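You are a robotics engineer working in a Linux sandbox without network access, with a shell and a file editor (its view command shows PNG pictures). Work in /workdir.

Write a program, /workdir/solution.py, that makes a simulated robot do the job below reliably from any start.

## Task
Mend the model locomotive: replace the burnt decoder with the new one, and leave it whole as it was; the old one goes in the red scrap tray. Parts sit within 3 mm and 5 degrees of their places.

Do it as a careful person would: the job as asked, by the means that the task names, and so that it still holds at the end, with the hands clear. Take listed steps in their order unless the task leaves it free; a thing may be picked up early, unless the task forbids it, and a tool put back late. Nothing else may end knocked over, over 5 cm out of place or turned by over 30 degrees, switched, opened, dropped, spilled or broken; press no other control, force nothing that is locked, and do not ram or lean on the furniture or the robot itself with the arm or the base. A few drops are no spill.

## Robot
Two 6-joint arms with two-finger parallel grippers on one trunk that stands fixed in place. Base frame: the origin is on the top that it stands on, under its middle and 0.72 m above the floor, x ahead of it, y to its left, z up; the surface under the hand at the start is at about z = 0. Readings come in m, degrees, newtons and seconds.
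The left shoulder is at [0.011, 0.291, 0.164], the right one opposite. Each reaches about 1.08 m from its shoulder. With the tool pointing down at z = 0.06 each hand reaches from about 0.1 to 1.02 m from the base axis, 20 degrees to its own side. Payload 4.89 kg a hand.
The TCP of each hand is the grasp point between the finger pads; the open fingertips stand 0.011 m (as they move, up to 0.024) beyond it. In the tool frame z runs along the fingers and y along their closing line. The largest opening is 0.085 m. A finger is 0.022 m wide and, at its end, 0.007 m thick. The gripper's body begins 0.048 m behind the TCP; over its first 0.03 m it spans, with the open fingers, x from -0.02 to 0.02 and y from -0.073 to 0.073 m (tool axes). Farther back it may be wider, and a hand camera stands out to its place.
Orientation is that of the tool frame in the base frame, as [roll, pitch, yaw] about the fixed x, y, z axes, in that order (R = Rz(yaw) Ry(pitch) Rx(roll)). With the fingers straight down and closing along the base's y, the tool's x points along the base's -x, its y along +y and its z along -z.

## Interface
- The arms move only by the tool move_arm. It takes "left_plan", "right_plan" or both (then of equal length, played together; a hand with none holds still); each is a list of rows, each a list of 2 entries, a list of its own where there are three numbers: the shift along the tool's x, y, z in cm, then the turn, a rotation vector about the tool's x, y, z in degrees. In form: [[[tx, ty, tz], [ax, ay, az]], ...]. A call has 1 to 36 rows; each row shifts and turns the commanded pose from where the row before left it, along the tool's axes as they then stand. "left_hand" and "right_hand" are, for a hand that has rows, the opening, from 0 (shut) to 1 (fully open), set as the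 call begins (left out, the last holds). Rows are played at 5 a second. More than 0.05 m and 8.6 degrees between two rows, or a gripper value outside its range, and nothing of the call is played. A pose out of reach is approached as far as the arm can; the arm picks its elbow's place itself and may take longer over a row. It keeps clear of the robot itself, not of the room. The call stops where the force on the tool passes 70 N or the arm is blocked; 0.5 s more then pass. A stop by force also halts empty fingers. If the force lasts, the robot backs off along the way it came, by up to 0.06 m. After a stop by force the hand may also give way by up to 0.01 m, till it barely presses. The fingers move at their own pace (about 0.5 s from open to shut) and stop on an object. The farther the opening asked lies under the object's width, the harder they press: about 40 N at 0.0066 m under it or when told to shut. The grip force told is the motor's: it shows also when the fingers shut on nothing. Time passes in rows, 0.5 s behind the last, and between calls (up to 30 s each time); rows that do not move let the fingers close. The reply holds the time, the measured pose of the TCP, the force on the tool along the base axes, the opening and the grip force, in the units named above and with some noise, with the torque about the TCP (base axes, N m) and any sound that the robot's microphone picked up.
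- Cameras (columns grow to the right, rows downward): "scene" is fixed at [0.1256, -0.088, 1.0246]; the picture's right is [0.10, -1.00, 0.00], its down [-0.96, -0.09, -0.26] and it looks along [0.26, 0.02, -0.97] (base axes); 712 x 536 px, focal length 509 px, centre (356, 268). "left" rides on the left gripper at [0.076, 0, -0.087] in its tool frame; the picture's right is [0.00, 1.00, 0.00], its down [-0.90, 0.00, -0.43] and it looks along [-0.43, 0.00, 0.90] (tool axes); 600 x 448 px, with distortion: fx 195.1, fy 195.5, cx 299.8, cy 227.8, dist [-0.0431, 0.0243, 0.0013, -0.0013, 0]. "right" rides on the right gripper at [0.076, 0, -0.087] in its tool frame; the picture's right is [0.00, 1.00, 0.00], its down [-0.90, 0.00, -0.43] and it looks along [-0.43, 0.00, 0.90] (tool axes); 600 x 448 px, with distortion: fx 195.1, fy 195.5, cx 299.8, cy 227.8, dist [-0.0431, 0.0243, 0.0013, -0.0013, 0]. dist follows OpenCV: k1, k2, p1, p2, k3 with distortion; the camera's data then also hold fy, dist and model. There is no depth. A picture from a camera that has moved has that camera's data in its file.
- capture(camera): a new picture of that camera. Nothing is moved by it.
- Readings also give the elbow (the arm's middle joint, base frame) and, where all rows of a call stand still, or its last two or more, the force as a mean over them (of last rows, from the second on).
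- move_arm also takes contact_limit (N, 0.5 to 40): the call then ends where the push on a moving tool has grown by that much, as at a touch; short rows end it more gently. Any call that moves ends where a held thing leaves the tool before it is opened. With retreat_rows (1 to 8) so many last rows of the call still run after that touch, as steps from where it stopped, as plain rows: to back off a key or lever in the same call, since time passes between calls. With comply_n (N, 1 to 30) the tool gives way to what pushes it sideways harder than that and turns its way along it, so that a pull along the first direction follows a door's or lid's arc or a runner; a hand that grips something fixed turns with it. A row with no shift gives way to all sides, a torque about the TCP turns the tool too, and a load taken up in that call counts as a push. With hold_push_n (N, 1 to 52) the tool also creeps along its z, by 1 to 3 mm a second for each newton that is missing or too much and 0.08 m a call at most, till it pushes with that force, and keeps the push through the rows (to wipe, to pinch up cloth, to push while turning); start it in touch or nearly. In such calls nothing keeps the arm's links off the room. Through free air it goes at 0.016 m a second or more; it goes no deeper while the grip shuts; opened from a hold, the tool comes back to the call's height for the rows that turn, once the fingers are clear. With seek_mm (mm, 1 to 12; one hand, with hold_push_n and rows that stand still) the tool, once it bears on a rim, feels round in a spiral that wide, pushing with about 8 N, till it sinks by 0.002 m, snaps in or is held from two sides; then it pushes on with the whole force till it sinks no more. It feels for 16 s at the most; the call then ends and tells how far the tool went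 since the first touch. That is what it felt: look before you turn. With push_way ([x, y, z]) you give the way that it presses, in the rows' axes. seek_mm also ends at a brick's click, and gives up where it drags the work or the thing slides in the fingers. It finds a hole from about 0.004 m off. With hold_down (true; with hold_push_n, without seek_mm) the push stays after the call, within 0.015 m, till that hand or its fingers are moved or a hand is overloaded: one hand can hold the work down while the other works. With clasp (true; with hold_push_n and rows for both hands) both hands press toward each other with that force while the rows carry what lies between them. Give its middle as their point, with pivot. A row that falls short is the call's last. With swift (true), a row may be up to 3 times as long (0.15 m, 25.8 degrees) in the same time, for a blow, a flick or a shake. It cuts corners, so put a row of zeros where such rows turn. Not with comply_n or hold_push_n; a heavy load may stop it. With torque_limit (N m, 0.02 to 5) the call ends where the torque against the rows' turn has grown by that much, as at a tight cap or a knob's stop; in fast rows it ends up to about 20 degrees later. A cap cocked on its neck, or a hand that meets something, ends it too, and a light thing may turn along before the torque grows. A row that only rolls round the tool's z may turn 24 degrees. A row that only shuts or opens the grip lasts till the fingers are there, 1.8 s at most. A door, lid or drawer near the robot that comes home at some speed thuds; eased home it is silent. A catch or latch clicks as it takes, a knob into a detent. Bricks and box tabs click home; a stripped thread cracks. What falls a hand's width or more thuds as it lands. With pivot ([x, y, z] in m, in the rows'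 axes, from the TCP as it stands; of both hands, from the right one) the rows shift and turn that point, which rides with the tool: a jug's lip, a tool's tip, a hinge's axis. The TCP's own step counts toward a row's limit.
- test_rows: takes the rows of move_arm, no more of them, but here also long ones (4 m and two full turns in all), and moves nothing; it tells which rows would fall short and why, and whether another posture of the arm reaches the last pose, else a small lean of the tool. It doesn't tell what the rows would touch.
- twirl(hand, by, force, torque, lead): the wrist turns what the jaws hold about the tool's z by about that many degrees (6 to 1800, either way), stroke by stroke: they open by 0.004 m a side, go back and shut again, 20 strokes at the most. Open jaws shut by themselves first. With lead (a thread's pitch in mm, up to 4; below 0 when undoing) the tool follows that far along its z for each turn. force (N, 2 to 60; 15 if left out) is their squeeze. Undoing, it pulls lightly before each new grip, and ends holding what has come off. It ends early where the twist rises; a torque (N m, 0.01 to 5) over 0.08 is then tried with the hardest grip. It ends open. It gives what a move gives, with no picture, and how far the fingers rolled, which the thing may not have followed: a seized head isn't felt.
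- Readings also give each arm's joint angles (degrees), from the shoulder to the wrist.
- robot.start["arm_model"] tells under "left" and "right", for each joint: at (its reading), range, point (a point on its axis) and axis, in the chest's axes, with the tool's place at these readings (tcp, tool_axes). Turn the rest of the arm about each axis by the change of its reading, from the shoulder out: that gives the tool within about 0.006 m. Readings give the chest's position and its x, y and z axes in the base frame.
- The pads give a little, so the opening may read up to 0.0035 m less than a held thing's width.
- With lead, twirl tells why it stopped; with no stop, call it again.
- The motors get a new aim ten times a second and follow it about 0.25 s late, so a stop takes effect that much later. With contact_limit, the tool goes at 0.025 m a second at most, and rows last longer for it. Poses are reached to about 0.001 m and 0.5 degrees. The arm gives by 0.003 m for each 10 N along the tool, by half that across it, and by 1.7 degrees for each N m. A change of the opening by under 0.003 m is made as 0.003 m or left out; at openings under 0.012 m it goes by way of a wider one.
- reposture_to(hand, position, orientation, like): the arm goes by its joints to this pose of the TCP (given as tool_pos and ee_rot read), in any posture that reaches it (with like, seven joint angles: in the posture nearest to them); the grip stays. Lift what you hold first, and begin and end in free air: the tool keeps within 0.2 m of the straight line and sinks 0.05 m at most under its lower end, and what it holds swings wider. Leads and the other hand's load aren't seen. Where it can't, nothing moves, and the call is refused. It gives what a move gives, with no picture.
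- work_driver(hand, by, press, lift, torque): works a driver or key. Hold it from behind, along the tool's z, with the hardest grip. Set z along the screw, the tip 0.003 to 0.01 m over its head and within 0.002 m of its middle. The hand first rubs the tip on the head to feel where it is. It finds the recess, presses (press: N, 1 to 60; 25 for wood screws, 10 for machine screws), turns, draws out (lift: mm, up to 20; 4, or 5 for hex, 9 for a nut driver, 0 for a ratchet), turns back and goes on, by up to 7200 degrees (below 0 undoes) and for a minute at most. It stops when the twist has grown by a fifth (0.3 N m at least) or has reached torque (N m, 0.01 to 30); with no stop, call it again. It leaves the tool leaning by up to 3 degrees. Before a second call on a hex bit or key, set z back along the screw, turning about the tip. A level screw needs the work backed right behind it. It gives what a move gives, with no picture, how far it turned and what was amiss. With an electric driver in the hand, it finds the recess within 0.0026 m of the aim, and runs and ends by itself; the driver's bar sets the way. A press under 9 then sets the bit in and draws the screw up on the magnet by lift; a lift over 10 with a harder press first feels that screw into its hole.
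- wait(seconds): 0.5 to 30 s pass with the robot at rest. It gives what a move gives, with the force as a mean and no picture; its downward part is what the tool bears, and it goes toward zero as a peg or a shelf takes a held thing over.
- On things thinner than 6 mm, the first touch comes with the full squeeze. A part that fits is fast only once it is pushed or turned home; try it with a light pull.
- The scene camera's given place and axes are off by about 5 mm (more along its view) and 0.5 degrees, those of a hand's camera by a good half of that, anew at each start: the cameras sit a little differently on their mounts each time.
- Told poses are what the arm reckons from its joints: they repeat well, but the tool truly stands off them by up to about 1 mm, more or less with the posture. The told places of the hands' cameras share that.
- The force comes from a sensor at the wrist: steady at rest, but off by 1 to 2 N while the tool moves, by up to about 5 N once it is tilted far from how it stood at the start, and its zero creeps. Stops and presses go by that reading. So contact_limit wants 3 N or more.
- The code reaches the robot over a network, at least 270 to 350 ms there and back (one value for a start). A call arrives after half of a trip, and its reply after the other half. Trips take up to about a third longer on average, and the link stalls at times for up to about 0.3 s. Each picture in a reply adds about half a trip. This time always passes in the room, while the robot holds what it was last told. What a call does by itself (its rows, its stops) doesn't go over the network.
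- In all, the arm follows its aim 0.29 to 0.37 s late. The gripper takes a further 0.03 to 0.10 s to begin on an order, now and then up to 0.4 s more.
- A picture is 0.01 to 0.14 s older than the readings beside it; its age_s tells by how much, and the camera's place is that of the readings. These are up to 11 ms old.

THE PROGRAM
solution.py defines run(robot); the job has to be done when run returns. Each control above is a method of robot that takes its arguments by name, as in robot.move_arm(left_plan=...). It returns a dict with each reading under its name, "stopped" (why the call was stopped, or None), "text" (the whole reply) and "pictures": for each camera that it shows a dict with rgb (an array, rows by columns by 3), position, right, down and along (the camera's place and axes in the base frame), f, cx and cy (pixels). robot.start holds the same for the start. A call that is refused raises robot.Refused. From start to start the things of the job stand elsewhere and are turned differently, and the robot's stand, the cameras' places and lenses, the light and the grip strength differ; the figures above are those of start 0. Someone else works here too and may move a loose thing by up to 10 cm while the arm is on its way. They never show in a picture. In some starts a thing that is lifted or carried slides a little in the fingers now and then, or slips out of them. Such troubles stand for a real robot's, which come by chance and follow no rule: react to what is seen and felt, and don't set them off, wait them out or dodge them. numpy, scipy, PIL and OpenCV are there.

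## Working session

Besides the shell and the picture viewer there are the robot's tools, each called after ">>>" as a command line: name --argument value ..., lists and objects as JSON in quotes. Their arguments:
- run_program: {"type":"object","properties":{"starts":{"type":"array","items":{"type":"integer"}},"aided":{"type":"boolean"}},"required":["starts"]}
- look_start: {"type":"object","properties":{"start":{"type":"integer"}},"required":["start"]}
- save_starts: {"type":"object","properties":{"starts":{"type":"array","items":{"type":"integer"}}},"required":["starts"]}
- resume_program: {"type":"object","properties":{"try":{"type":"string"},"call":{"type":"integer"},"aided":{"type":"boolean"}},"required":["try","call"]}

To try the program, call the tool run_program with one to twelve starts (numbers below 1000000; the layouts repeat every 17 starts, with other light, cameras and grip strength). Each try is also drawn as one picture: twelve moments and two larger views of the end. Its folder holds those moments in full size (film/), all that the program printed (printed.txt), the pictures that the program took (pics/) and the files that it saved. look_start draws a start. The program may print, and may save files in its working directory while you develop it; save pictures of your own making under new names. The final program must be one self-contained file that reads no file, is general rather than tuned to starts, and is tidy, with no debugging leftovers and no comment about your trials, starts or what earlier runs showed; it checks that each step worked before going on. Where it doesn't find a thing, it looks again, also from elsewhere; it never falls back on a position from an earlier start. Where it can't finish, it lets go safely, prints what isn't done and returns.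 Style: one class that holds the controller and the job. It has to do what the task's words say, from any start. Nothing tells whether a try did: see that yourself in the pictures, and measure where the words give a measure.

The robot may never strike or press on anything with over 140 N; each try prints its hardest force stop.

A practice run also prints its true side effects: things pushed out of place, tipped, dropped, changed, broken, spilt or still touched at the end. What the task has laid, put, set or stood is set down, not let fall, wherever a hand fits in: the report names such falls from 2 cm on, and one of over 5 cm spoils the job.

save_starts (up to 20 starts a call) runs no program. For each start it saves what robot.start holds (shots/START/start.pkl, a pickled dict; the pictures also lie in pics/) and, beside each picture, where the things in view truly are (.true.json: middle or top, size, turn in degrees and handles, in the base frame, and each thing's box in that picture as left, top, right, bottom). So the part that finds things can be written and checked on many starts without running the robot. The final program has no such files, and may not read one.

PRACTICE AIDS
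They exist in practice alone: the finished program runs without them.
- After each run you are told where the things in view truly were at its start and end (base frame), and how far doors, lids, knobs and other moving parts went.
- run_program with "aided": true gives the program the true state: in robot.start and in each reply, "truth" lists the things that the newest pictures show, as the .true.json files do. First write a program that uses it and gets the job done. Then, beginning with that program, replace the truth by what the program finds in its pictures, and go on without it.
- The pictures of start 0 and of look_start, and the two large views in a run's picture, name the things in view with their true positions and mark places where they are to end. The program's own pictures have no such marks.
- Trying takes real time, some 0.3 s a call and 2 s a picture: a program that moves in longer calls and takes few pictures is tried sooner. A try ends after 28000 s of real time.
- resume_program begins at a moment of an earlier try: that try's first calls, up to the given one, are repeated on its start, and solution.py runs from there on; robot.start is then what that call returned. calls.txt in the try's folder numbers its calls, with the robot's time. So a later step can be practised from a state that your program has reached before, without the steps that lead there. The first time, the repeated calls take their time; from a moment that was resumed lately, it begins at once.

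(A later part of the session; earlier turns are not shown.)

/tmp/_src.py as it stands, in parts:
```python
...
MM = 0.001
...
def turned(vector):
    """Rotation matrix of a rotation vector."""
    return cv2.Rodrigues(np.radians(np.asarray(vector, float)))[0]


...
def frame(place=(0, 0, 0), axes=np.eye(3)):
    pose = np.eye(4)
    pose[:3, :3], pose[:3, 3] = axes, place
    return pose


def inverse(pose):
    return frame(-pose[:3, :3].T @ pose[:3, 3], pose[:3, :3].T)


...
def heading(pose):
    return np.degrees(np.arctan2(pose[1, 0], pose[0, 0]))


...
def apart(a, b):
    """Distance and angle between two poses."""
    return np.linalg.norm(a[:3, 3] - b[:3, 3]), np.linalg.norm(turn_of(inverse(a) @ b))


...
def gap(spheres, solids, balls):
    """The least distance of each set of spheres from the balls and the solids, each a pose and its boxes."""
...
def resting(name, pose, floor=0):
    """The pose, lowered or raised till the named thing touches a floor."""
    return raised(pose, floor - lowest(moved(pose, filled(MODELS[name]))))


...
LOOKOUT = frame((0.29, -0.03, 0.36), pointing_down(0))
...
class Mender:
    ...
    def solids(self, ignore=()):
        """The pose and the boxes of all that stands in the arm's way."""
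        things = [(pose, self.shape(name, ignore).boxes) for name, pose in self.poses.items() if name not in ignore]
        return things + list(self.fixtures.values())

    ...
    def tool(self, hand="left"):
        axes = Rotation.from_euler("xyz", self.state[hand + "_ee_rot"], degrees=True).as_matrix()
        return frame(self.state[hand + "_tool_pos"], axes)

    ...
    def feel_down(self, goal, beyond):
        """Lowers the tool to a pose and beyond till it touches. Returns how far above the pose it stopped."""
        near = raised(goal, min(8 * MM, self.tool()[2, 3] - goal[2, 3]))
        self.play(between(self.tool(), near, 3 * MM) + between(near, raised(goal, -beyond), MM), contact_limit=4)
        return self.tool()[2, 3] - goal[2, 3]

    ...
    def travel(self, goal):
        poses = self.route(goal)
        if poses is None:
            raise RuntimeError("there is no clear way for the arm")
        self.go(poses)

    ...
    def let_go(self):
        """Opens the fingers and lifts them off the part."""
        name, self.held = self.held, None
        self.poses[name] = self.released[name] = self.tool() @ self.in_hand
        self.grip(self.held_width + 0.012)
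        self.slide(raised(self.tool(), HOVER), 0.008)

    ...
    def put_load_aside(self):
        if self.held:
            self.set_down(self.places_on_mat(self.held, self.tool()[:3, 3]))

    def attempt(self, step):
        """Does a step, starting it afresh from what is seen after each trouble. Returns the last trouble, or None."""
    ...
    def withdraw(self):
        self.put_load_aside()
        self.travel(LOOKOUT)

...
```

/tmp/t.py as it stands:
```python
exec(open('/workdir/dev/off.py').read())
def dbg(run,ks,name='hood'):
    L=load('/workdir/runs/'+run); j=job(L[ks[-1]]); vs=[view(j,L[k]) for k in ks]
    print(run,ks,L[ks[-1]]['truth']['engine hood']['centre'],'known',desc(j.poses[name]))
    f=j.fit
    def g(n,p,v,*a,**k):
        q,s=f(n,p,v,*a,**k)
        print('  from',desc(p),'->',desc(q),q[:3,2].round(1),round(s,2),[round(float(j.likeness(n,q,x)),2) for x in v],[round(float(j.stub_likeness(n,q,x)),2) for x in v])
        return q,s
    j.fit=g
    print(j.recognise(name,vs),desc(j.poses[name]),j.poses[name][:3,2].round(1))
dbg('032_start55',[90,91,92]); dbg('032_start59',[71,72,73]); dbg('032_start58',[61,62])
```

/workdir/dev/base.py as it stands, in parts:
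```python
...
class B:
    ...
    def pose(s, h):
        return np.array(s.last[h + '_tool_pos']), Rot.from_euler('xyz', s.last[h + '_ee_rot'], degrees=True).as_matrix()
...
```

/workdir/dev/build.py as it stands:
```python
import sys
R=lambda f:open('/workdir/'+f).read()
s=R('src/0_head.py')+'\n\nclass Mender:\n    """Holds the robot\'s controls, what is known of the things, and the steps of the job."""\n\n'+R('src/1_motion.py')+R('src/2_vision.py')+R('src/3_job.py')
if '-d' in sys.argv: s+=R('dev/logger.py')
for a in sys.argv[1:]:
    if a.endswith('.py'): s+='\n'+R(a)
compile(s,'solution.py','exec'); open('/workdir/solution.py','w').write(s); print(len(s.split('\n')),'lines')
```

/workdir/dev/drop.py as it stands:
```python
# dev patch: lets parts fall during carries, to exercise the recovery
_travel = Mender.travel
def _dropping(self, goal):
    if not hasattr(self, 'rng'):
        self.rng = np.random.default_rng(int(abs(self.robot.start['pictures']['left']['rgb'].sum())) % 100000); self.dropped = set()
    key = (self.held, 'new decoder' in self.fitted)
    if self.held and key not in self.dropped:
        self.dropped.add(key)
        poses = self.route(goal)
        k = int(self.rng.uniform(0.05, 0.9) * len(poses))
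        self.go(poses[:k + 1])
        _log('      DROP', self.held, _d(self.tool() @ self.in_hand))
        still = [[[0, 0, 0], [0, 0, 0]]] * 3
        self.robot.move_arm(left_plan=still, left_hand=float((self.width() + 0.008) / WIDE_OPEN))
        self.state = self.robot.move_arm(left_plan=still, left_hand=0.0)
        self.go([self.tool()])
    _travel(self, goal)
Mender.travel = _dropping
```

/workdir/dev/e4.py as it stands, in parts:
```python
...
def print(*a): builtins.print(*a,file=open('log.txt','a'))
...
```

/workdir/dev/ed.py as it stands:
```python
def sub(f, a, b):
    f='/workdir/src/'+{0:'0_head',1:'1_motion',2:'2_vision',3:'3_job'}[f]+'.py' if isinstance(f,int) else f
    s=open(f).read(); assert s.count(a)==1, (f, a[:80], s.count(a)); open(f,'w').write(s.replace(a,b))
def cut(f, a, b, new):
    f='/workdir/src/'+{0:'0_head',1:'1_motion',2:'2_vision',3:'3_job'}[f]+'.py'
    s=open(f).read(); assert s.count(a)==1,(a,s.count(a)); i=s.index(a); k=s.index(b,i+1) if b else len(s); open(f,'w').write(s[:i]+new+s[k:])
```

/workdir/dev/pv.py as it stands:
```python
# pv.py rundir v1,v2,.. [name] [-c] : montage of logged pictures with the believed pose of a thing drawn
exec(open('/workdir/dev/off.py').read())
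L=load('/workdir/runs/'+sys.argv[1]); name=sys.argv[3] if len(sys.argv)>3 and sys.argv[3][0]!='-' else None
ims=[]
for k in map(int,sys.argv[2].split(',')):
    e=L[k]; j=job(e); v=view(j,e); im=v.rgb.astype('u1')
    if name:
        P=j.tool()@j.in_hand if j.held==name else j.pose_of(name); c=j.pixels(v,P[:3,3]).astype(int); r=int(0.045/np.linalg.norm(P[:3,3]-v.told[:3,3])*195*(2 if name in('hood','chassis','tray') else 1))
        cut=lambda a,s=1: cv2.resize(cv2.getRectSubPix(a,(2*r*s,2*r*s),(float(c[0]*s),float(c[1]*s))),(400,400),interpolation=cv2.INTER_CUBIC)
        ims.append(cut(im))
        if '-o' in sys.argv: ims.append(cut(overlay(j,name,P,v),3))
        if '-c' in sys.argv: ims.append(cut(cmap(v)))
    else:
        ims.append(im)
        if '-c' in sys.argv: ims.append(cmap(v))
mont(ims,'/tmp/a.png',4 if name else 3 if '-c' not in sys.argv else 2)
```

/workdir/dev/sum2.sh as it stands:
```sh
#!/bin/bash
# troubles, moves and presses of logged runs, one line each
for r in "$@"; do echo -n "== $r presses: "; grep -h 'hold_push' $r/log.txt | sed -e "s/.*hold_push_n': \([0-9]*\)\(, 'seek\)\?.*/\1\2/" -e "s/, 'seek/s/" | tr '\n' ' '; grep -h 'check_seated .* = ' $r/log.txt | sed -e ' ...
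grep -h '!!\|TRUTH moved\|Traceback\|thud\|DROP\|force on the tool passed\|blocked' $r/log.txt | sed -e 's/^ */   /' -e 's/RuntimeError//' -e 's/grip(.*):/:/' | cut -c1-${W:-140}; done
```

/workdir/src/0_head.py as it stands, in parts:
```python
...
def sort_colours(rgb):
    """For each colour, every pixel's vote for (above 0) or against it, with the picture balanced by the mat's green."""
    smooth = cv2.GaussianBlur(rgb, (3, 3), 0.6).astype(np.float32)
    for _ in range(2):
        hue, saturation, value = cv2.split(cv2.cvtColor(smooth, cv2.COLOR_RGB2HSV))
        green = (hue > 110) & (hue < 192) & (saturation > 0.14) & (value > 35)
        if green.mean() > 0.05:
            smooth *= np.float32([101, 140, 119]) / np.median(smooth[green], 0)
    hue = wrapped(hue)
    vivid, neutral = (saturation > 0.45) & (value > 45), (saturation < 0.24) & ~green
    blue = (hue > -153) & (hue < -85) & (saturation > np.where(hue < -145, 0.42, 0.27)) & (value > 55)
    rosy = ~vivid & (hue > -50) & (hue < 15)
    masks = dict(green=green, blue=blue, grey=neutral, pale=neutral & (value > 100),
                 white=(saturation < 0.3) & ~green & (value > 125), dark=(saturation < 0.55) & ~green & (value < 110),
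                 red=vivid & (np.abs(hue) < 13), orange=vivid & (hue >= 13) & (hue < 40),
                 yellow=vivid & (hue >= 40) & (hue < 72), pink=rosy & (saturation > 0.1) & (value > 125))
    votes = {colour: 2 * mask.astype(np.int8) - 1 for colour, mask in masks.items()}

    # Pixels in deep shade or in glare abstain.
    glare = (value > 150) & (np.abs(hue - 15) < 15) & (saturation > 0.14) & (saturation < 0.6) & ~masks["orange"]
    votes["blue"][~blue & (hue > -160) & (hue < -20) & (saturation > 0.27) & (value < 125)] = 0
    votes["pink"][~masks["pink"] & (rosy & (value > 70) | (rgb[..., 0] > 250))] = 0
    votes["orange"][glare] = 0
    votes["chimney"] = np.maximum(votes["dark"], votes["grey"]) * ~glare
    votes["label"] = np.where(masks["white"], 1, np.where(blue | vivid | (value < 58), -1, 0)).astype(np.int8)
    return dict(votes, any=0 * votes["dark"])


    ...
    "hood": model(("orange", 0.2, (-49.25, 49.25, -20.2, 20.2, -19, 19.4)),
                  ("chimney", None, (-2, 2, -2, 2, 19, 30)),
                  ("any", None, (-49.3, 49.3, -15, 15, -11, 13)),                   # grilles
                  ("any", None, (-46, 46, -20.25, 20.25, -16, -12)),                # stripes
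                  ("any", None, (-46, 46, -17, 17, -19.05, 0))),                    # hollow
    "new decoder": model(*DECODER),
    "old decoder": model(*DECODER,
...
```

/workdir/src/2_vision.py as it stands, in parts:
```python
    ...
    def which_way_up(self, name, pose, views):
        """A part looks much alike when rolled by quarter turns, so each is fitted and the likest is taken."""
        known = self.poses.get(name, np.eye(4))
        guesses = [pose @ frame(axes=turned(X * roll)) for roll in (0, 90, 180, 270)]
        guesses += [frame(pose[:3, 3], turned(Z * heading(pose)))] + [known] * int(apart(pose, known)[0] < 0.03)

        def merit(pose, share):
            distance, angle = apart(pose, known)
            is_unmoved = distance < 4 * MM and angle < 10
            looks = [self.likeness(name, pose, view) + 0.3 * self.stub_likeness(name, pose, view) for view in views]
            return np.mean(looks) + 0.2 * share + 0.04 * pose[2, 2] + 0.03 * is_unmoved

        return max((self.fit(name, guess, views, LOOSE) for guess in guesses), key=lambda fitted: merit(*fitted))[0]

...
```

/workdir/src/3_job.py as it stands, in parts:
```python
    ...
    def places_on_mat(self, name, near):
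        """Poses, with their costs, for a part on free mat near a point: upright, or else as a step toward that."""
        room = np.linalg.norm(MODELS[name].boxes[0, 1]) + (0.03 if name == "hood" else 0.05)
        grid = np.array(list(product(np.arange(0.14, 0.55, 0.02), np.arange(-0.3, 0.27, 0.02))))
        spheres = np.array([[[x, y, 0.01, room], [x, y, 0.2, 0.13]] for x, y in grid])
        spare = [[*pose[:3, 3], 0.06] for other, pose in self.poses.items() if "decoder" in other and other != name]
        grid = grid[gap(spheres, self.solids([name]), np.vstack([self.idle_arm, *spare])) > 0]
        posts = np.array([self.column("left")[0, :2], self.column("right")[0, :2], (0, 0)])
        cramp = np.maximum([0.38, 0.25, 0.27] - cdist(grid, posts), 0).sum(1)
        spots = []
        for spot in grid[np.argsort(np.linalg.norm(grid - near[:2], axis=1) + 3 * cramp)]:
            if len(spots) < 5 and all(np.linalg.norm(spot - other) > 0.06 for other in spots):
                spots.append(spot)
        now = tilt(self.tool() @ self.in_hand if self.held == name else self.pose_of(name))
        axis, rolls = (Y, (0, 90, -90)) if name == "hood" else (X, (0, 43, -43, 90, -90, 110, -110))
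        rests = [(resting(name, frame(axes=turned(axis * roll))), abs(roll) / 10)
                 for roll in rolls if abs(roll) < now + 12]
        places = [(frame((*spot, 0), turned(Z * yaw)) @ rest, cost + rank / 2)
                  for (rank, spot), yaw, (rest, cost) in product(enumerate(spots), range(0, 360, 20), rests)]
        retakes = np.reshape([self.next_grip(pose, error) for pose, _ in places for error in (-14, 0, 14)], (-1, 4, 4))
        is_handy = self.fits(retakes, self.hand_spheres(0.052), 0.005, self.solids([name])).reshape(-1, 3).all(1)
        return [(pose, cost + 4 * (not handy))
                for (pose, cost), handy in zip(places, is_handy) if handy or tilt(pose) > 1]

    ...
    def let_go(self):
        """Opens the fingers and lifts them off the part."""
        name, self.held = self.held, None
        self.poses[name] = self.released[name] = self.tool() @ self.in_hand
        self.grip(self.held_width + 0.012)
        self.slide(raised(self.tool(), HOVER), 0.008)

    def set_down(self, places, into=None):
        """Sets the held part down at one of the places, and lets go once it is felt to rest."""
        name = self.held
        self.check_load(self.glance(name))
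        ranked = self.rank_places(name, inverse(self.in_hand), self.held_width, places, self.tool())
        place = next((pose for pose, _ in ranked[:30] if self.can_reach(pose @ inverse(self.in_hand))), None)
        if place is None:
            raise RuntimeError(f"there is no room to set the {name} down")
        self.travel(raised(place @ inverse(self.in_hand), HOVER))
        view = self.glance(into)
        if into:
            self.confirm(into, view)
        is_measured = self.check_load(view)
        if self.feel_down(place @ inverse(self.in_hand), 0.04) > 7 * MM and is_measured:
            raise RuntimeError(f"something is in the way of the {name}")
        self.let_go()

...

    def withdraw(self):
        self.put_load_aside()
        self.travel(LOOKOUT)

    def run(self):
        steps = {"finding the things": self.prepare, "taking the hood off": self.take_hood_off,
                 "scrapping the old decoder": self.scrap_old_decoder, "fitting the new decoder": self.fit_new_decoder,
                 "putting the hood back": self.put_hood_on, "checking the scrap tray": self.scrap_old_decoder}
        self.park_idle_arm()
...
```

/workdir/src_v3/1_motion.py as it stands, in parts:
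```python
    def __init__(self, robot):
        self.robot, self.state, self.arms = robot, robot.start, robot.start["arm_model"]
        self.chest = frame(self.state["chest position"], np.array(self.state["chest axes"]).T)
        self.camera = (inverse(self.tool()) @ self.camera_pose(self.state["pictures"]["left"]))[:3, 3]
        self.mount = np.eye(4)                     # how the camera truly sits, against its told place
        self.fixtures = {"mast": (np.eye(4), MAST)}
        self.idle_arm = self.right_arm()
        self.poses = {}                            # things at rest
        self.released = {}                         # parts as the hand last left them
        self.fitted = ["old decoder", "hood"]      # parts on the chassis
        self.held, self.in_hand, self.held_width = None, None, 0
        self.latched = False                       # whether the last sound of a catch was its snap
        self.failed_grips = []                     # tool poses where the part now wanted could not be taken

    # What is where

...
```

```bash
cd /workdir && python3 - <<'EOF'
exec(open('/workdir/dev/ed.py').read())
sub(0, '''    votes["chimney"] = np.maximum(votes["dark"], votes["grey"]) * ~glare
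''', '''    votes["black"] = np.maximum(votes["dark"], votes["grey"]) * ~glare
    votes["not green"] = -np.int8(green)
''')
sub(0, '''                  ("chimney", None, (-2, 2, -2, 2, 19, 30)),
                  ("any", None, (-49.3, 49.3, -15, 15, -11, 13)),                   # grilles
                  ("any", None, (-46, 46, -20.25, 20.25, -16, -12)),                # stripes
                  ("any", None, (-46, 46, -17, 17, -19.05, 0))),                    # hollow
''', '''                  ("black", None, (-2, 2, -2, 2, 19, 30)),                          # chimney
                  ("black", None, (-49.3, 49.3, -14, 14, -12, 13)),                 # grilles
                  ("any", None, (-46, 46, -20.25, 20.25, -16, -12)),                # stripes
                  ("not green", None, (-46, 46, -17, 17, -19.05, 0))),              # hollow
''')
sub(2, '''        guesses = [pose @ frame(axes=turned(X * roll)) for roll in (0, 90, 180, 270)]
        guesses += [frame(pose[:3, 3], turned(Z * heading(pose)))] + [known] * int(apart(pose, known)[0] < 0.03)
''', '''        guesses = [guess @ frame(axes=turned(X * roll)) for guess in (pose, known) for roll in (0, 90, 180, 270)
                   if apart(pose, guess)[0] < 0.04] + [frame(pose[:3, 3], turned(Z * heading(pose)))]
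''')
EOF
time OMP_NUM_THREADS=1 timeout 570 python3 dev/rolls.py '032_*' '02[0-3]_*' '01[2-7]_*'
```

```text
[(('hood', 1, 'BAD'), 14), (('hood', 1, 'lost'), 1), (('hood', 1, 'ok'), 68), (('hood', 2, 'BAD'), 3), (('hood', 2, 'ok'), 63), (('hood', 3, 'BAD'), 2), (('hood', 3, 'ok'), 47), (('new decoder', 1, 'BAD'), 9), (('new decoder', 1, 'lost'), 1), (('new decoder', 1, 'ok'), 97), (('new decoder', 2, 'BAD'), 2), (('new decoder', 2, 'ok'), 79), (('new decoder', 3, 'ok'), 72), (('old decoder', 1, 'ok'), 25), (('old decoder', 2, 'ok'), 19)]
('032_start56', 'new decoder', [44, 45], 'BAD', 90, 75, np.float64(4.7))
('032_start59', 'new decoder', [36, 37], 'BAD', 43, 40, np.float64(4.2))
('032_start59', 'hood', [69, 70], 'BAD', 90, 97, np.float64(7.5))
('/014_start5', 'hood', [68, 69], 'BAD', 148, 123, np.float64(7.6))
('/014_start5', 'hood', [68, 69, 70], 'BAD', 148, 123, np.float64(7.7))
('/014_start5', 'hood', [72, 73], 'BAD', 148, 122, np.float64(8.2))
('/014_start5', 'hood', [80, 81, 82], 'BAD', 148, 160, np.float64(6.7))
real	2m58.154s
user	5m36.815s
sys	0m5.228s
```

```bash
cd /workdir && sed -i '$d' /tmp/t.py && echo "dbg('014_start5',[68,69,70]); dbg('014_start5',[80,81,82])" >> /tmp/t.py && python3 /tmp/t.py && python3 dev/pv.py 014_start5 68,69,70,80,81,82 hood
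```

```text
014_start5 [68, 69, 70] [0.237, 0.052, 0.023] known [234.1, 52.0, 25.1] h-98.1 t123.0
  from [228.6, 53.1, 21.2] h-98.7 t4.0 -> [229.6, 53.9, 20.1] h-98.1 t6.1 [-0.1 -0.   1. ] 0.34 [0.78, 0.91, 0.39] [-0.68, -1.0, -1.0]
  from [228.6, 53.1, 21.2] h-98.7 t92.2 -> [234.0, 52.4, 25.9] h-98.2 t122.6 [-0.8  0.1 -0.5] 0.8 [0.8, 0.94, 0.57] [0.0, 0.0, -0.26]
  from [228.6, 53.1, 21.2] h-98.7 t176.0 -> [229.5, 53.9, 20.5] h-98.1 t174.0 [ 0.1  0.  -1. ] 0.34 [0.85, 0.77, 0.5] [0.0, 0.0, 0.0]
  from [228.6, 53.1, 21.2] h-98.7 t87.8 -> [233.4, 52.6, 26.5] h-98.2 t62.0 [ 0.9 -0.1  0.5] 0.3 [0.8, 0.93, 0.42] [0.12, 0.01, 0.31]
  from [234.1, 52.0, 25.1] h-98.1 t123.0 -> [234.1, 52.3, 26.0] h-98.2 t124.2 [-0.8  0.1 -0.6] 0.78 [0.78, 0.94, 0.54] [0.0, 0.0, -0.19]
  from [234.1, 52.0, 25.1] h-98.1 t146.9 -> [233.8, 52.4, 27.1] h-98.3 t147.6 [ 0.5 -0.1 -0.8] 0.68 [0.86, 0.85, 0.6] [0.0, 0.0, 0.0]
  from [234.1, 52.0, 25.1] h-98.1 t57.0 -> [233.9, 52.3, 26.2] h-98.2 t55.0 [ 0.8 -0.1  0.6] 0.64 [0.75, 0.92, 0.4] [0.1, 0.05, 0.32]
  from [234.1, 52.0, 25.1] h-98.1 t33.1 -> [234.0, 52.4, 26.6] h-98.3 t32.3 [-0.5  0.1  0.8] 0.74 [0.79, 0.91, 0.43] [0.22, -1.0, -1.0]
  from [228.6, 53.1, 21.2] h-98.7 t0.0 -> [229.2, 54.1, 20.3] h-98.2 t4.7 [-0.1 -0.   1. ] 0.36 [0.78, 0.89, 0.38] [-0.74, -1.0, -1.0]
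True [234.0, 52.4, 25.9] h-98.2 t122.6 [-0.8  0.1 -0.5]
014_start5 [80, 81, 82] [0.237, 0.052, 0.023] known [234.0, 52.4, 27.3] h-98.1 t118.9
  from [229.9, 52.5, 21.6] h81.9 t5.2 -> [234.0, 51.8, 24.7] h81.8 t29.1 [-0.5  0.1  0.9] 0.59 [0.93, 0.47, 0.73] [-1.0, -1.0, 0.16]
  from [229.9, 52.5, 21.6] h81.9 t86.2 -> [233.4, 52.5, 26.5] h81.9 t62.4 [ 0.9 -0.1  0.5] 0.53 [0.93, 0.46, 0.75] [-0.05, 0.14, 0.28]
  from [229.9, 52.5, 21.6] h81.9 t174.8 -> [232.3, 51.7, 22.1] h81.7 t160.1 [ 0.3 -0.  -0.9] 0.63 [0.95, 0.98, 0.96] [0.0, 0.0, 0.0]
  from [229.9, 52.5, 21.6] h81.9 t93.8 -> [234.0, 52.4, 27.2] h81.8 t118.6 [-0.9  0.1 -0.5] 0.74 [0.97, 0.48, 0.83] [0.0, -0.13, 0.0]
  from [234.0, 52.4, 27.3] h-98.1 t118.9 -> [234.1, 52.5, 27.3] h-98.1 t119.1 [-0.9  0.1 -0.5] 0.74 [0.96, 0.46, 0.81] [0.0, -0.12, 0.0]
  from [234.0, 52.4, 27.3] h-98.1 t151.1 -> [234.0, 51.9, 26.6] h-98.3 t147.1 [ 0.5 -0.1 -0.8] 0.66 [0.84, 0.96, 0.79] [0.0, 0.0, 0.0]
  from [234.0, 52.4, 27.3] h-98.1 t61.1 -> [233.5, 52.5, 26.8] h-98.2 t62.1 [ 0.9 -0.1  0.5] 0.62 [0.94, 0.44, 0.76] [-0.03, 0.12, 0.28]
  from [234.0, 52.4, 27.3] h-98.1 t28.9 -> [234.2, 51.8, 26.2] h-98.2 t33.3 [-0.5  0.1  0.8] 0.89 [0.9, 0.48, 0.8] [-1.0, -1.0, 0.15]
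  from [229.9, 52.5, 21.6] h81.9 t0.0 -> [228.7, 53.7, 21.7] h81.9 t2.2 [-0. -0.  1.] 0.36 [0.91, 0.39, 0.75] [-1.0, -1.0, -0.98]
True [232.3, 51.7, 22.1] h-98.3 t160.1 [ 0.3 -0.  -0.9]
```

View /tmp/a.png

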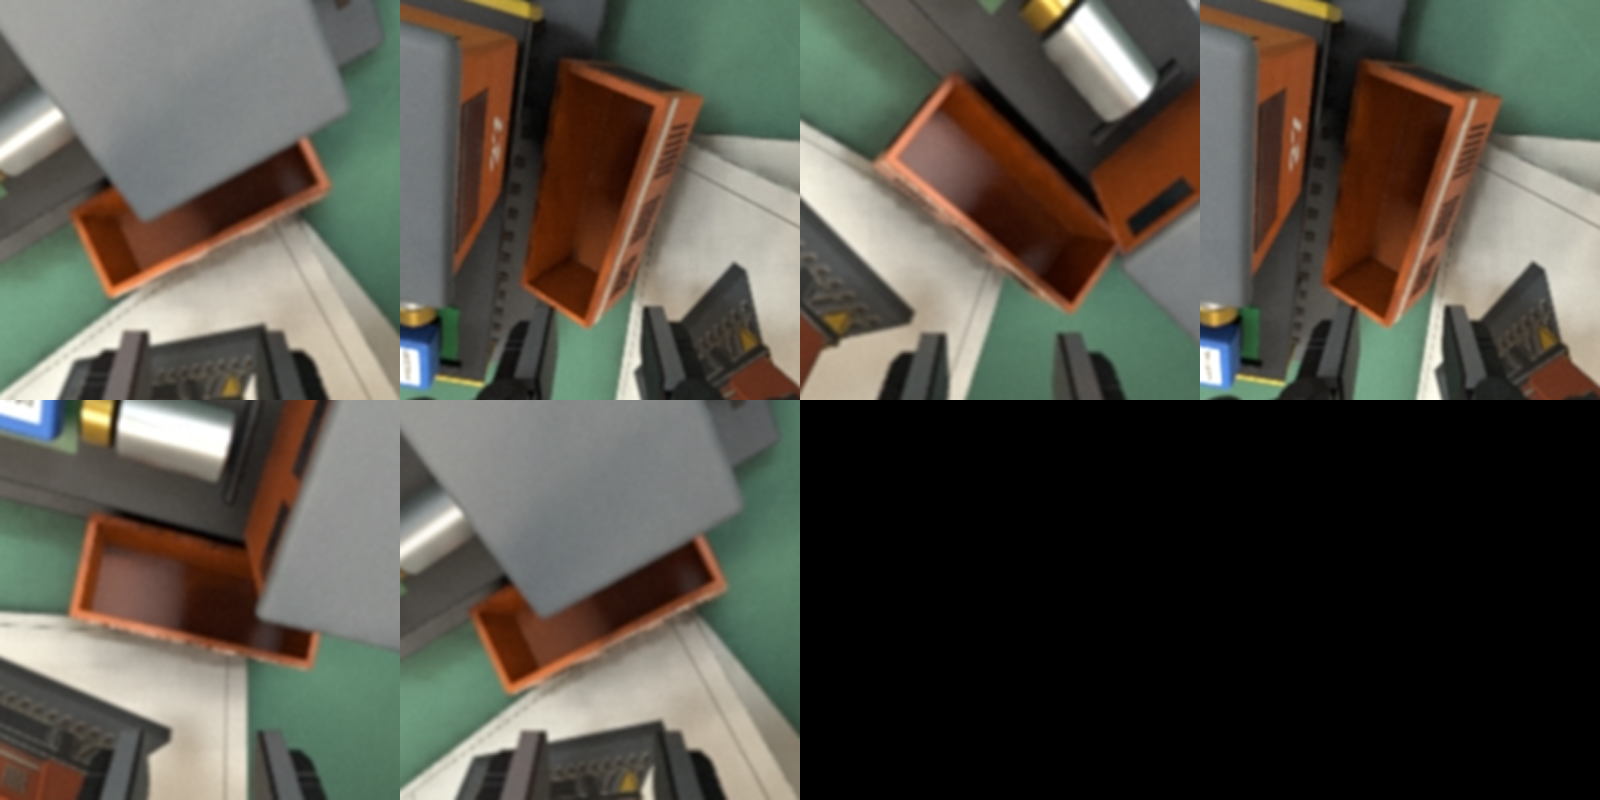

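```bash
cd /workdir && python3 - <<'EOF'
exec(open('/workdir/dev/ed.py').read())
sub(1, '''        self.failed_grips = []                     # tool poses where the part now wanted could not be taken
''', '''        self.failed_grips = []                     # tool poses where the part now wanted could not be taken
        self.snags = []                            # balls round places where the held part met something unseen
''')
sub(3, '''gap(spheres, self.solids([name]), np.vstack([self.idle_arm, *spare])) > 0]''', '''gap(spheres, self.solids([name]), np.vstack([self.idle_arm, *spare, *self.snags])) > 0]''')
sub(3, '''        if self.feel_down(place @ inverse(self.in_hand), 0.04) > 7 * MM and is_measured:
            raise''', '''        if self.feel_down(place @ inverse(self.in_hand), 0.04) > 7 * MM and is_measured and len(self.snags) < 2:
            self.snags.append([*place[:3, 3], 0.02])
            raise''')
sub(3, '''        name, self.held = self.held, None
        self.poses[name] = self.released''', '''        name, self.held, self.snags = self.held, None, []
        self.poses[name] = self.released''')
sub(3, '''    def withdraw(self):
        self.put_load_aside()
        self.travel(LOOKOUT)
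''', '''    def withdraw(self):
        """Sets down what is still held, straight below if no better place is found, and lifts the hand clear."""
        self.attempt(self.put_load_aside)
        if self.held:
            self.feel_down(resting(self.held, self.tool() @ self.in_hand) @ inverse(self.in_hand), 0.02)
            self.let_go()
        self.travel(LOOKOUT)
''')
EOF
python3 dev/build.py -d dev/drop.py
```

```text
1443 lines
```

>>> run_program --starts '[55,60,61,62,63,64,65,66]' --aided true

```text
start 55: the program ran to its end; ended at 687 s after 317 calls; force stops 0; side effects: none; picture: runs/033_start55/film.png
truly, at the start (base frame, m): locomotive chassis middle [0.404, -0.018, 0.056], turned -110.0 degrees; new decoder middle [0.272, -0.214, 0.011], turned 107.0 degrees; engine hood middle [0.396, -0.04, 0.077], turned -110.0 degrees; loco scrap top [0.434, -0.247, 0.004], turned -87.0 degrees; locomotive leaflet middle [0.618, -0.025, 0.133], turned -90.0 degrees; red scrap tray middle [0.434, -0.247, 0.013], turned -87.0 degrees
truly, at the end (base frame, m): locomotive chassis middle [0.404, -0.018, 0.056], turned -110.0 degrees; burnt decoder middle [0.434, -0.25, 0.013], turned -115.0 degrees; loco scrap top [0.434, -0.247, 0.004], turned -87.0 degrees; decoder holder middle [0.311, -0.258, 0.006], turned -77.0 degrees; locomotive leaflet middle [0.618, -0.025, 0.133], turned -90.0 degrees; red scrap tray middle [0.434, -0.247, 0.013], turned -87.0 degrees
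The new decoder is in, the hood is back on and the old decoder lies in the scrap tray.

start 60: the program ran to its end; ended at 732 s after 325 calls; force stops 0; side effects: none; picture: runs/033_start60/film.png
truly, at the start (base frame, m): locomotive chassis middle [0.251, 0.08, 0.056], turned -30.0 degrees; new decoder middle [0.294, -0.197, 0.009], turned -144.0 degrees; engine hood middle [0.272, 0.068, 0.077], turned -30.0 degrees; loco scrap top [0.457, -0.283, 0.004], turned -94.0 degrees; locomotive leaflet middle [0.563, 0.064, 0.133], turned -104.0 degrees; red scrap tray middle [0.457, -0.283, 0.013], turned -94.0 degrees; decoder holder middle [0.311, -0.282, 0.006], turned -107.0 degrees
truly, at the end (base frame, m): locomotive chassis middle [0.25, 0.079, 0.056], turned -30.0 degrees; engine hood middle [0.271, 0.067, 0.077], turned -31.0 degrees; burnt decoder middle [0.458, -0.285, 0.013], turned -57.0 degrees; loco scrap top [0.457, -0.283, 0.004], turned -94.0 degrees; locomotive leaflet middle [0.563, 0.064, 0.133], turned -104.0 degrees; decoder holder middle [0.311, -0.282, 0.006], turned -107.0 degrees
The new decoder is in, the hood is back on and the old decoder lies in the scrap tray.

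start 61: the program ran to its end; ended at 626 s after 287 calls; force stops 0; side effects: none; picture: runs/033_start61/film.png
truly, at the start (base frame, m): locomotive chassis middle [0.306, -0.003, 0.056], turned -128.0 degrees; new decoder middle [0.257, -0.339, 0.009], turned -24.0 degrees; engine hood middle [0.292, -0.022, 0.077], turned -128.0 degrees; loco scrap top [0.382, -0.256, 0.004], turned -178.0 degrees; locomotive leaflet middle [0.572, -0.102, 0.133], turned -92.0 degrees; red scrap tray middle [0.382, -0.256, 0.013], turned -178.0 degrees; decoder holder middle [0.264, -0.269, 0.006], turned -85.0 degrees
truly, at the end (base frame, m): locomotive chassis middle [0.306, -0.003, 0.056], turned -128.0 degrees; engine hood middle [0.291, -0.022, 0.077], turned -128.0 degrees; burnt decoder middle [0.382, -0.257, 0.013], turned -118.0 degrees; loco scrap top [0.382, -0.256, 0.004], turned -178.0 degrees; locomotive leaflet middle [0.572, -0.102, 0.133], turned -92.0 degrees; decoder holder middle [0.264, -0.269, 0.006], turned -85.0 degrees; red scrap tray middle [0.382, -0.256, 0.013], turned -178.0 degrees
The new decoder is in, the hood is back on and the old decoder lies in the scrap tray.

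start 62: the program ran to its end; ended at 556 s after 310 calls; force stops 0; side effects: none; picture: runs/033_start62/film.png
truly, at the start (base frame, m): locomotive chassis middle [0.278, -0.056, 0.056], turned -129.0 degrees; new decoder middle [0.275, -0.292, 0.008], turned -177.0 degrees; engine hood middle [0.263, -0.075, 0.077], turned -129.0 degrees; loco scrap top [0.394, -0.334, 0.004], turned -82.0 degrees; locomotive leaflet middle [0.566, -0.008, 0.133], turned -94.0 degrees
truly, at the end (base frame, m): locomotive chassis middle [0.278, -0.056, 0.056], turned -129.0 degrees; new decoder middle [0.275, -0.292, 0.008], turned -177.0 degrees; engine hood middle [0.0, 0.294, 0.023], turned 118.0 degrees; burnt decoder middle [0.249, -0.093, 0.064], turned -129.0 degrees; loco scrap top [0.394, -0.334, 0.004], turned -82.0 degrees; locomotive leaflet middle [0.566, -0.008, 0.133], turned -94.0 degrees; decoder holder middle [0.242, -0.242, 0.006], turned -113.0 degrees
Stopped, as the hood could not be measured. Not done: taking the hood off, scrapping the old decoder, fitting the new decoder, putting the hood back, checking the scrap tray.

start 63: the program ran to its end; ended at 473 s after 269 calls; force stops 0; side effects: none; picture: runs/033_start63/film.png
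truly, at the start (base frame, m): locomotive chassis middle [0.207, 0.043, 0.056], turned -131.0 degrees; engine hood middle [0.191, 0.025, 0.077], turned -131.0 degrees; loco scrap top [0.267, -0.303, 0.004], turned -95.0 degrees; locomotive leaflet middle [0.467, -0.163, 0.133], turned -92.0 degrees; red scrap tray middle [0.267, -0.303, 0.013], turned -95.0 degrees
truly, at the end (base frame, m): locomotive chassis middle [0.207, 0.043, 0.056], turned -131.0 degrees; new decoder middle [0.06, -0.065, 0.009], turned -7.0 degrees; engine hood middle [0.44, 0.26, 0.025], turned -140.0 degrees; burnt decoder middle [0.267, -0.303, 0.013], turned -126.0 degrees; loco scrap top [0.267, -0.303, 0.004], turned -95.0 degrees; locomotive leaflet middle [0.467, -0.163, 0.133], turned -92.0 degrees; decoder holder middle [0.139, -0.246, 0.006], turned -104.0 degrees; red scrap tray middle [0.267, -0.303, 0.013], turned -95.0 degrees
Stopped, as the new decoder could not be measured. Not done: fitting the new decoder, putting the hood back, checking the scrap tray.

start 64: the program ran to its end; ended at 677 s after 328 calls; force stops 0; side effects: none; picture: runs/033_start64/film.png
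truly, at the start (base frame, m): locomotive chassis middle [0.327, -0.055, 0.056], turned -87.0 degrees; new decoder middle [0.285, -0.259, 0.008], turned -47.0 degrees; engine hood middle [0.328, -0.079, 0.077], turned -87.0 degrees; loco scrap top [0.4, -0.317, 0.004], turned -89.0 degrees; locomotive leaflet middle [0.566, -0.075, 0.133], turned -90.0 degrees; red scrap tray middle [0.4, -0.317, 0.013], turned -89.0 degrees
truly, at the end (base frame, m): locomotive chassis middle [0.329, -0.055, 0.056], turned -87.0 degrees; engine hood middle [0.331, -0.079, 0.077], turned -86.0 degrees; burnt decoder middle [0.4, -0.318, 0.013], turned -87.0 degrees; loco scrap top [0.4, -0.317, 0.004], turned -89.0 degrees; locomotive leaflet middle [0.566, -0.075, 0.133], turned -90.0 degrees; decoder holder middle [0.241, -0.281, 0.006], turned -69.0 degrees
The new decoder is in, the hood is back on and the old decoder lies in the scrap tray.

start 65: the program ran to its end; ended at 562 s after 259 calls; force stops 0; side effects: loco burnt was dropped, not set down; picture: runs/033_start65/film.png
truly, at the start (base frame, m): locomotive chassis middle [0.214, -0.022, 0.056], turned -38.0 degrees; new decoder middle [0.271, -0.231, 0.011], turned 161.0 degrees; engine hood middle [0.233, -0.037, 0.077], turned -38.0 degrees; loco scrap top [0.429, -0.17, 0.004], turned -72.0 degrees; locomotive leaflet middle [0.62, -0.034, 0.133], turned -89.0 degrees; red scrap tray middle [0.429, -0.17, 0.013], turned -72.0 degrees; decoder holder middle [0.318, -0.241, 0.006], turned -87.0 degrees
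truly, at the end (base frame, m): locomotive chassis middle [0.214, -0.022, 0.056], turned -39.0 degrees; engine hood middle [0.233, -0.037, 0.077], turned -39.0 degrees; burnt decoder middle [0.459, -0.179, 0.021], turned 36.0 degrees; loco scrap top [0.429, -0.17, 0.004], turned -72.0 degrees; red scrap tray middle [0.429, -0.17, 0.013], turned -72.0 degrees; decoder holder middle [0.318, -0.241, 0.006], turned -87.0 degrees; locomotive leaflet middle [0.62, -0.034, 0.133], turned -89.0 degrees
The new decoder is in, the hood is back on and the old decoder lies in the scrap tray.

start 66: the program ran to its end; ended at 600 s after 290 calls; force stops 0; side effects: none; picture: runs/033_start66/film.png
truly, at the start (base frame, m): locomotive chassis middle [0.279, -0.048, 0.056], turned -142.0 degrees; new decoder middle [0.312, -0.253, 0.009], turned -160.0 degrees; engine hood middle [0.26, -0.063, 0.077], turned -142.0 degrees; loco scrap top [0.402, -0.314, 0.004], turned -84.0 degrees; locomotive leaflet middle [0.569, -0.143, 0.133], turned -90.0 degrees; red scrap tray middle [0.402, -0.314, 0.013], turned -84.0 degrees; decoder holder middle [0.24, -0.282, 0.006], turned -81.0 degrees
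truly, at the end (base frame, m): locomotive chassis middle [0.278, -0.048, 0.056], turned -143.0 degrees; engine hood middle [0.259, -0.062, 0.077], turned 37.0 degrees; burnt decoder middle [0.4, -0.315, 0.013], turned -145.0 degrees; loco scrap top [0.402, -0.314, 0.004], turned -84.0 degrees; locomotive leaflet middle [0.569, -0.143, 0.133], turned -90.0 degrees; decoder holder middle [0.24, -0.282, 0.006], turned -81.0 degrees
The new decoder is in, the hood is back on and the old decoder lies in the scrap tray.
```

```bash
cd /workdir; dev/sum2.sh runs/033_* | grep -v "slipped in the\|heard: thud\|DROP"
```

```text
== runs/033_start55 presses: 26s 26 -110.0 -110.0 
   TRUTH moved engine hood [0.204, 0.144, 0.023] -113.0 -> [0.214, 0.139, 0.02] -110.0 90
   TRUTH moved engine hood [0.214, 0.139, 0.02] -110.0 -> [0.225, 0.135, 0.023] -113.0 149
   TRUTH moved engine hood [0.225, 0.135, 0.023] -113.0 -> [0.231, 0.133, 0.024] -115.0 136
   !! pick hood :  the fingers did not shut on the hood
   TRUTH moved engine hood [0.231, 0.133, 0.024] -115.0 -> [0.227, 0.135, 0.023] -115.0 148
   TRUTH moved engine hood [0.227, 0.135, 0.023] -115.0 -> [0.237, 0.13, 0.02] -113.0 90
   !! pick hood :  the hood was no longer where it had been
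   TRUTH moved engine hood [0.237, 0.13, 0.02] -113.0 -> [0.243, 0.127, 0.02] -113.0 90
== runs/033_start60 presses: 26 26 -31.0 -31.0 
   !! pick hood :  the hood did not come free
   TRUTH moved new decoder [0.294, -0.197, 0.009] -144.0 -> [0.257, -0.141, 0.009] -144.0 87
== runs/033_start61 presses: 26 26 -128.0 -128.0 
== runs/033_start62 presses: 
   !! search hood:  the hood was not found
   !! search hood:  the hood was not found
   !! search hood:  the hood was not found
   !! search hood:  the hood was not found
   !! examine hood 3:  the hood could not be measured
   !! examine hood 3:  the hood could not be measured
   !! examine hood 3:  the hood could not be measured
   !! examine hood 3:  the hood could not be measured
== runs/033_start63 presses: 
   TRUTH moved new decoder [0.11, -0.1, 0.009] -9.0 -> [0.06, -0.065, 0.009] -7.0 90
   !! confirm new decoder v51:  the new decoder was no longer where it had been
   !! examine new decoder 3:  the new decoder could not be measured
   !! examine new decoder 3:  the new decoder could not be measured
   !! examine new decoder 3:  the new decoder could not be measured
   !! examine new decoder 3:  the new decoder could not be measured
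   !! examine new decoder 3:  the new decoder could not be measured
   !! examine new decoder 3:  the new decoder could not be measured
   !! examine new decoder 3:  the new decoder could not be measured
== runs/033_start64 presses: 26 26 -86.0 -86.0 
   !! pick hood :  the hood did not come free
   !! pick hood :  the hood did not come free
   TRUTH moved engine hood [0.368, 0.115, 0.036] -80.0 -> [0.37, 0.113, 0.025] -81.0 0
== runs/033_start65 presses: 26s 26 -39.0 -39.0 
   TRUTH moved new decoder [0.194, -0.241, 0.011] -81.0 -> [0.19, -0.243, 0.009] -81.0 90
== runs/033_start66 presses: 26 26 -143.0 37.0 
   TRUTH moved engine hood [0.382, 0.215, 0.049] -80.0 -> [0.388, 0.213, 0.049] -65.0 90
```

```bash
cd /workdir && for r in 033_start60 033_start64; do grep -n "pick hood\|heard\|did not come\|settle\|confirm" runs/$r/log.txt | head -24 | cut -c1-210; echo; done
```

```text
27: 42.1 #18 > pick hood grip([-0.0, 0.0, 9.7]h180.0t180.0 [0. 0. 0.] o0.052 c0.00)
28:  confirm chassis v7 = None [251.0, 79.5, 0.0]h-30.3t0.0 TRUE [0.251, 0.08, 0.056] -30.0 0 (0.1s)
29:  settle  = None [ 0.09 -0.19  0.03] [-0.14 -0.04  0.11] #22 (0.0s)
31: !! pick hood grip([-0.0, 0.0, 9.7]h180.0t180.0 [0. 0. 0.] o0.052 c0.00): RuntimeError the hood did not come free
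42: 79.3 #37 > pick hood grip([-0.0, 0.0, 22.7]h180.0t180.0 [0. 0. 0.] o0.052 c3.54)
43:  confirm hood v13 = None [271.7, 66.9, 71.1]h-30.2t0.7 TRUE [0.271, 0.068, 0.077] -30.0 0 (0.0s)
44:  settle  = None [ 0.21  0.2  -0.  ] [-0.08  0.25  0.14] #41 (0.0s)
45:      #44 99.0 {} ['heard: pop'] [0.2716, 0.0661, 0.101] [0.0, 0.0, -0.6] 0.04
46: pick hood grip([-0.0, 0.0, 22.7]h180.0t180.0 [0. 0. 0.] o0.052 c3.54) = None [ 0.01 -0.2  22.67] TRUE [0.271, 0.068, 0.112] -30.0 0 (0.2s)
50:      #49 107.0 {'left_hand': 0.5647058823529412} ['heard: thud'] [0.3095, 0.1165, 0.1637] [-0.6, -0.9, 0.6] 0.0488
64: 127.4 #61 > pick hood grip([-13.0, 23.9, 0.2]h140.0t90.0 [86. 31. 31.] o0.050 c13.76)
65:  confirm hood v20 = None [403.6, 258.0, 19.8]h-28.0t89.9 TRUE [0.401, 0.254, 0.02] -28.0 90 (0.0s)
66:  settle  = None [-0.11 -0.61  0.24] [-0.04 -0.22 -0.3 ] #67 (0.0s)
67: pick hood grip([-13.0, 23.9, 0.2]h140.0t90.0 [86. 31. 31.] o0.050 c13.76) = None [-25.32   0.83  10.33] TRUE [0.4, 0.253, 0.055] -28.0 90 (0.1s)
83: 189.7 #85 > pick hood grip([-7.4, 0.0, 23.9]h-0.0t130.0 [ -76.   -0. -163.] o0.052 c3.88)
84:  confirm hood v27 = None [397.9, 254.8, 48.0]h170.7t89.7 TRUE [0.4, 0.251, 0.049] 125.0 90 (0.0s)
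85:  settle  = None [ 0.03  0.21 -0.53] [0.16 0.11 0.5 ] #91 (0.0s)
86: pick hood grip([-7.4, 0.0, 23.9]h-0.0t130.0 [ -76.   -0. -163.] o0.052 c3.88) = None [23.3   0.07  9.24] TRUE [0.401, 0.252, 0.084] 20.0 90 (0.2s)
101: 258.3 #109 > pick hood grip([-0.0, 0.0, 9.7]h180.0t180.0 [0. 0. 0.] o0.052 c0.00)
102:  confirm hood v34 = None [399.6, 240.8, 19.1]h99.7t0.2 TRUE [0.4, 0.241, 0.025] 100.0 0 (0.0s)
103:  settle  = None [ 0.5   0.61 -0.14] [-0.36  0.46 -0.08] #115 (0.0s)
104: pick hood grip([-0.0, 0.0, 9.7]h180.0t180.0 [0. 0. 0.] o0.052 c0.00) = None [0.47 0.51 9.54] TRUE [0.4, 0.242, 0.06] 100.0 0 (0.1s)
120:  confirm chassis v40 = None [251.1, 78.5, 0.0]h-30.6t0.0 TRUE [0.25, 0.079, 0.056] -30.0 0 (0.1s)
121:  settle  = None [-0.71  0.12  0.27] [ 0.02  0.22 -0.2 ] #137 (0.0s)

27: 36.5 #17 > pick hood grip([-0.0, 0.0, 9.7]h180.0t180.0 [0. 0. 0.] o0.052 c0.00)
28:  confirm chassis v7 = None [327.3, -55.1, 0.0]h-87.0t0.0 TRUE [0.327, -0.055, 0.056] -87.0 0 (0.1s)
29:  settle  = None [0.28 0.12 0.43] [ 0.22 -0.39 -0.15] #23 (0.0s)
31: !! pick hood grip([-0.0, 0.0, 9.7]h180.0t180.0 [0. 0. 0.] o0.052 c0.00): RuntimeError the hood did not come free
42: 75.3 #38 > pick hood grip([-0.0, 0.0, 22.7]h180.0t180.0 [0. 0. 0.] o0.052 c3.64)
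43:  confirm hood v13 = None [330.6, -79.8, 71.0]h-86.7t0.5 TRUE [0.33, -0.08, 0.077] -87.0 0 (0.0s)
44:  settle  = None [-0.23  0.09  0.05] [ 0.13 -0.08 -0.14] #42 (0.0s)
46: !! pick hood grip([-0.0, 0.0, 22.7]h180.0t180.0 [0. 0. 0.] o0.052 c3.64): RuntimeError the hood did not come free
57: 114.6 #57 > pick hood grip([-0.0, 0.0, 9.7]h180.0t180.0 [0. 0. 0.] o0.052 c6.38)
58:  confirm hood v19 = None [330.9, -79.5, 71.1]h-86.4t0.1 TRUE [0.33, -0.079, 0.077] -87.0 0 (0.0s)
59:  settle  = None [ 0.06 -0.12 -0.45] [-0.07 -0.2  -0.15] #63 (0.0s)
60:      #66 136.7 {} ['heard: pop'] [0.3317, -0.0797, 0.0877] [-0.3, 0.2, -0.2] 0.04
61: pick hood grip([-0.0, 0.0, 9.7]h180.0t180.0 [0. 0. 0.] o0.052 c6.38) = None [ 0.13 -0.08  9.23] TRUE [0.33, -0.079, 0.111] -87.0 0 (0.2s)
79:  confirm chassis v25 = None [329.7, -55.2, 0.0]h-86.5t0.0 TRUE [0.329, -0.055, 0.056] -87.0 0 (0.1s)
80:  settle  = None [ 0.34 -0.29 -0.23] [-0.1  -0.01  0.02] #89 (0.0s)
81:      #91 178.3 {'left_hand': 0.0} ['heard: pop'] [0.3326, -0.1019, 0.0849] [-0.3, 0.8, 0.1] 0.0179
110:  confirm new decoder v35 = None [287.8, -256.7, 10.9]h-46.8t43.2 TRUE [0.285, -0.259, 0.008] -47.0 43 (0.0s)
111:  settle  = None [0.82 0.64 0.28] [ 0.27 -0.08  0.07] #121 (0.0s)
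136:  confirm new decoder v44 = None [237.8, -190.0, 8.6]h-45.5t89.4 TRUE [0.235, -0.193, 0.009] -45.0 90 (0.0s)
137:  settle  = None [ 0.29 -0.13 -0.14] [ 0.19  0.15 -0.18] #152 (0.0s)
156:  confirm new decoder v51 = None [200.0, -180.8, 10.8]h-39.1t43.4 TRUE [0.198, -0.183, 0.008] -39.0 43 (0.0s)
157:  settle  = None [-0.06 -0.94 -0.02] [0.12 0.22 0.19] #176 (0.0s)
175:  confirm new decoder v58 = None [199.7, -181.8, 12.1]h-39.8t1.0 TRUE [0.199, -0.182, 0.009] -40.0 0 (0.0s)
176:  settle  = None [ 0.14 -0.01  0.03] [0.12 0.1  0.21] #198 (0.0s)
```

```bash
cd /workdir && cat > solution.py <<'EOF'
import numpy as np
def run(robot):
    def mv(rows, **k):
        r = robot.move_arm(left_plan=rows, **k)
        print(r['time_s'], r['left_tool_pos'], r['left_ee_rot'], r['left_ft_force'], r['left_moment'], r['left_gripper_width'], r['left_finger_force'], [l for l in r['text'].split('\n') if 'heard' in l or 'stopped' in l])
        return r
    Z0 = [[0, 0, 0], [0, 0, 0]]
    r = mv([Z0] * 2)
    mv([[[0, 0, -0.15], [0, 0, 0]]] * 2 + [Z0, Z0])
    print('along')
    for a in (0.1, 0.1, -0.3, -0.1, 0.2):
        mv([[[a, 0, 0], [0, 0, 0]], Z0, Z0])
    print('twist')
    for a in (1, -2, 1):
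        mv([[[0, 0, 0], [0, 0, a]], Z0, Z0])
    print('press')
    mv([[[0, 0, 0.2], [0, 0, 0]]] * 3 + [Z0, Z0])
    for k in range(5):
        mv([[[0, 0, -0.15], [0, 0, 0]], Z0, Z0])
EOF
```

```text
(no output)
```

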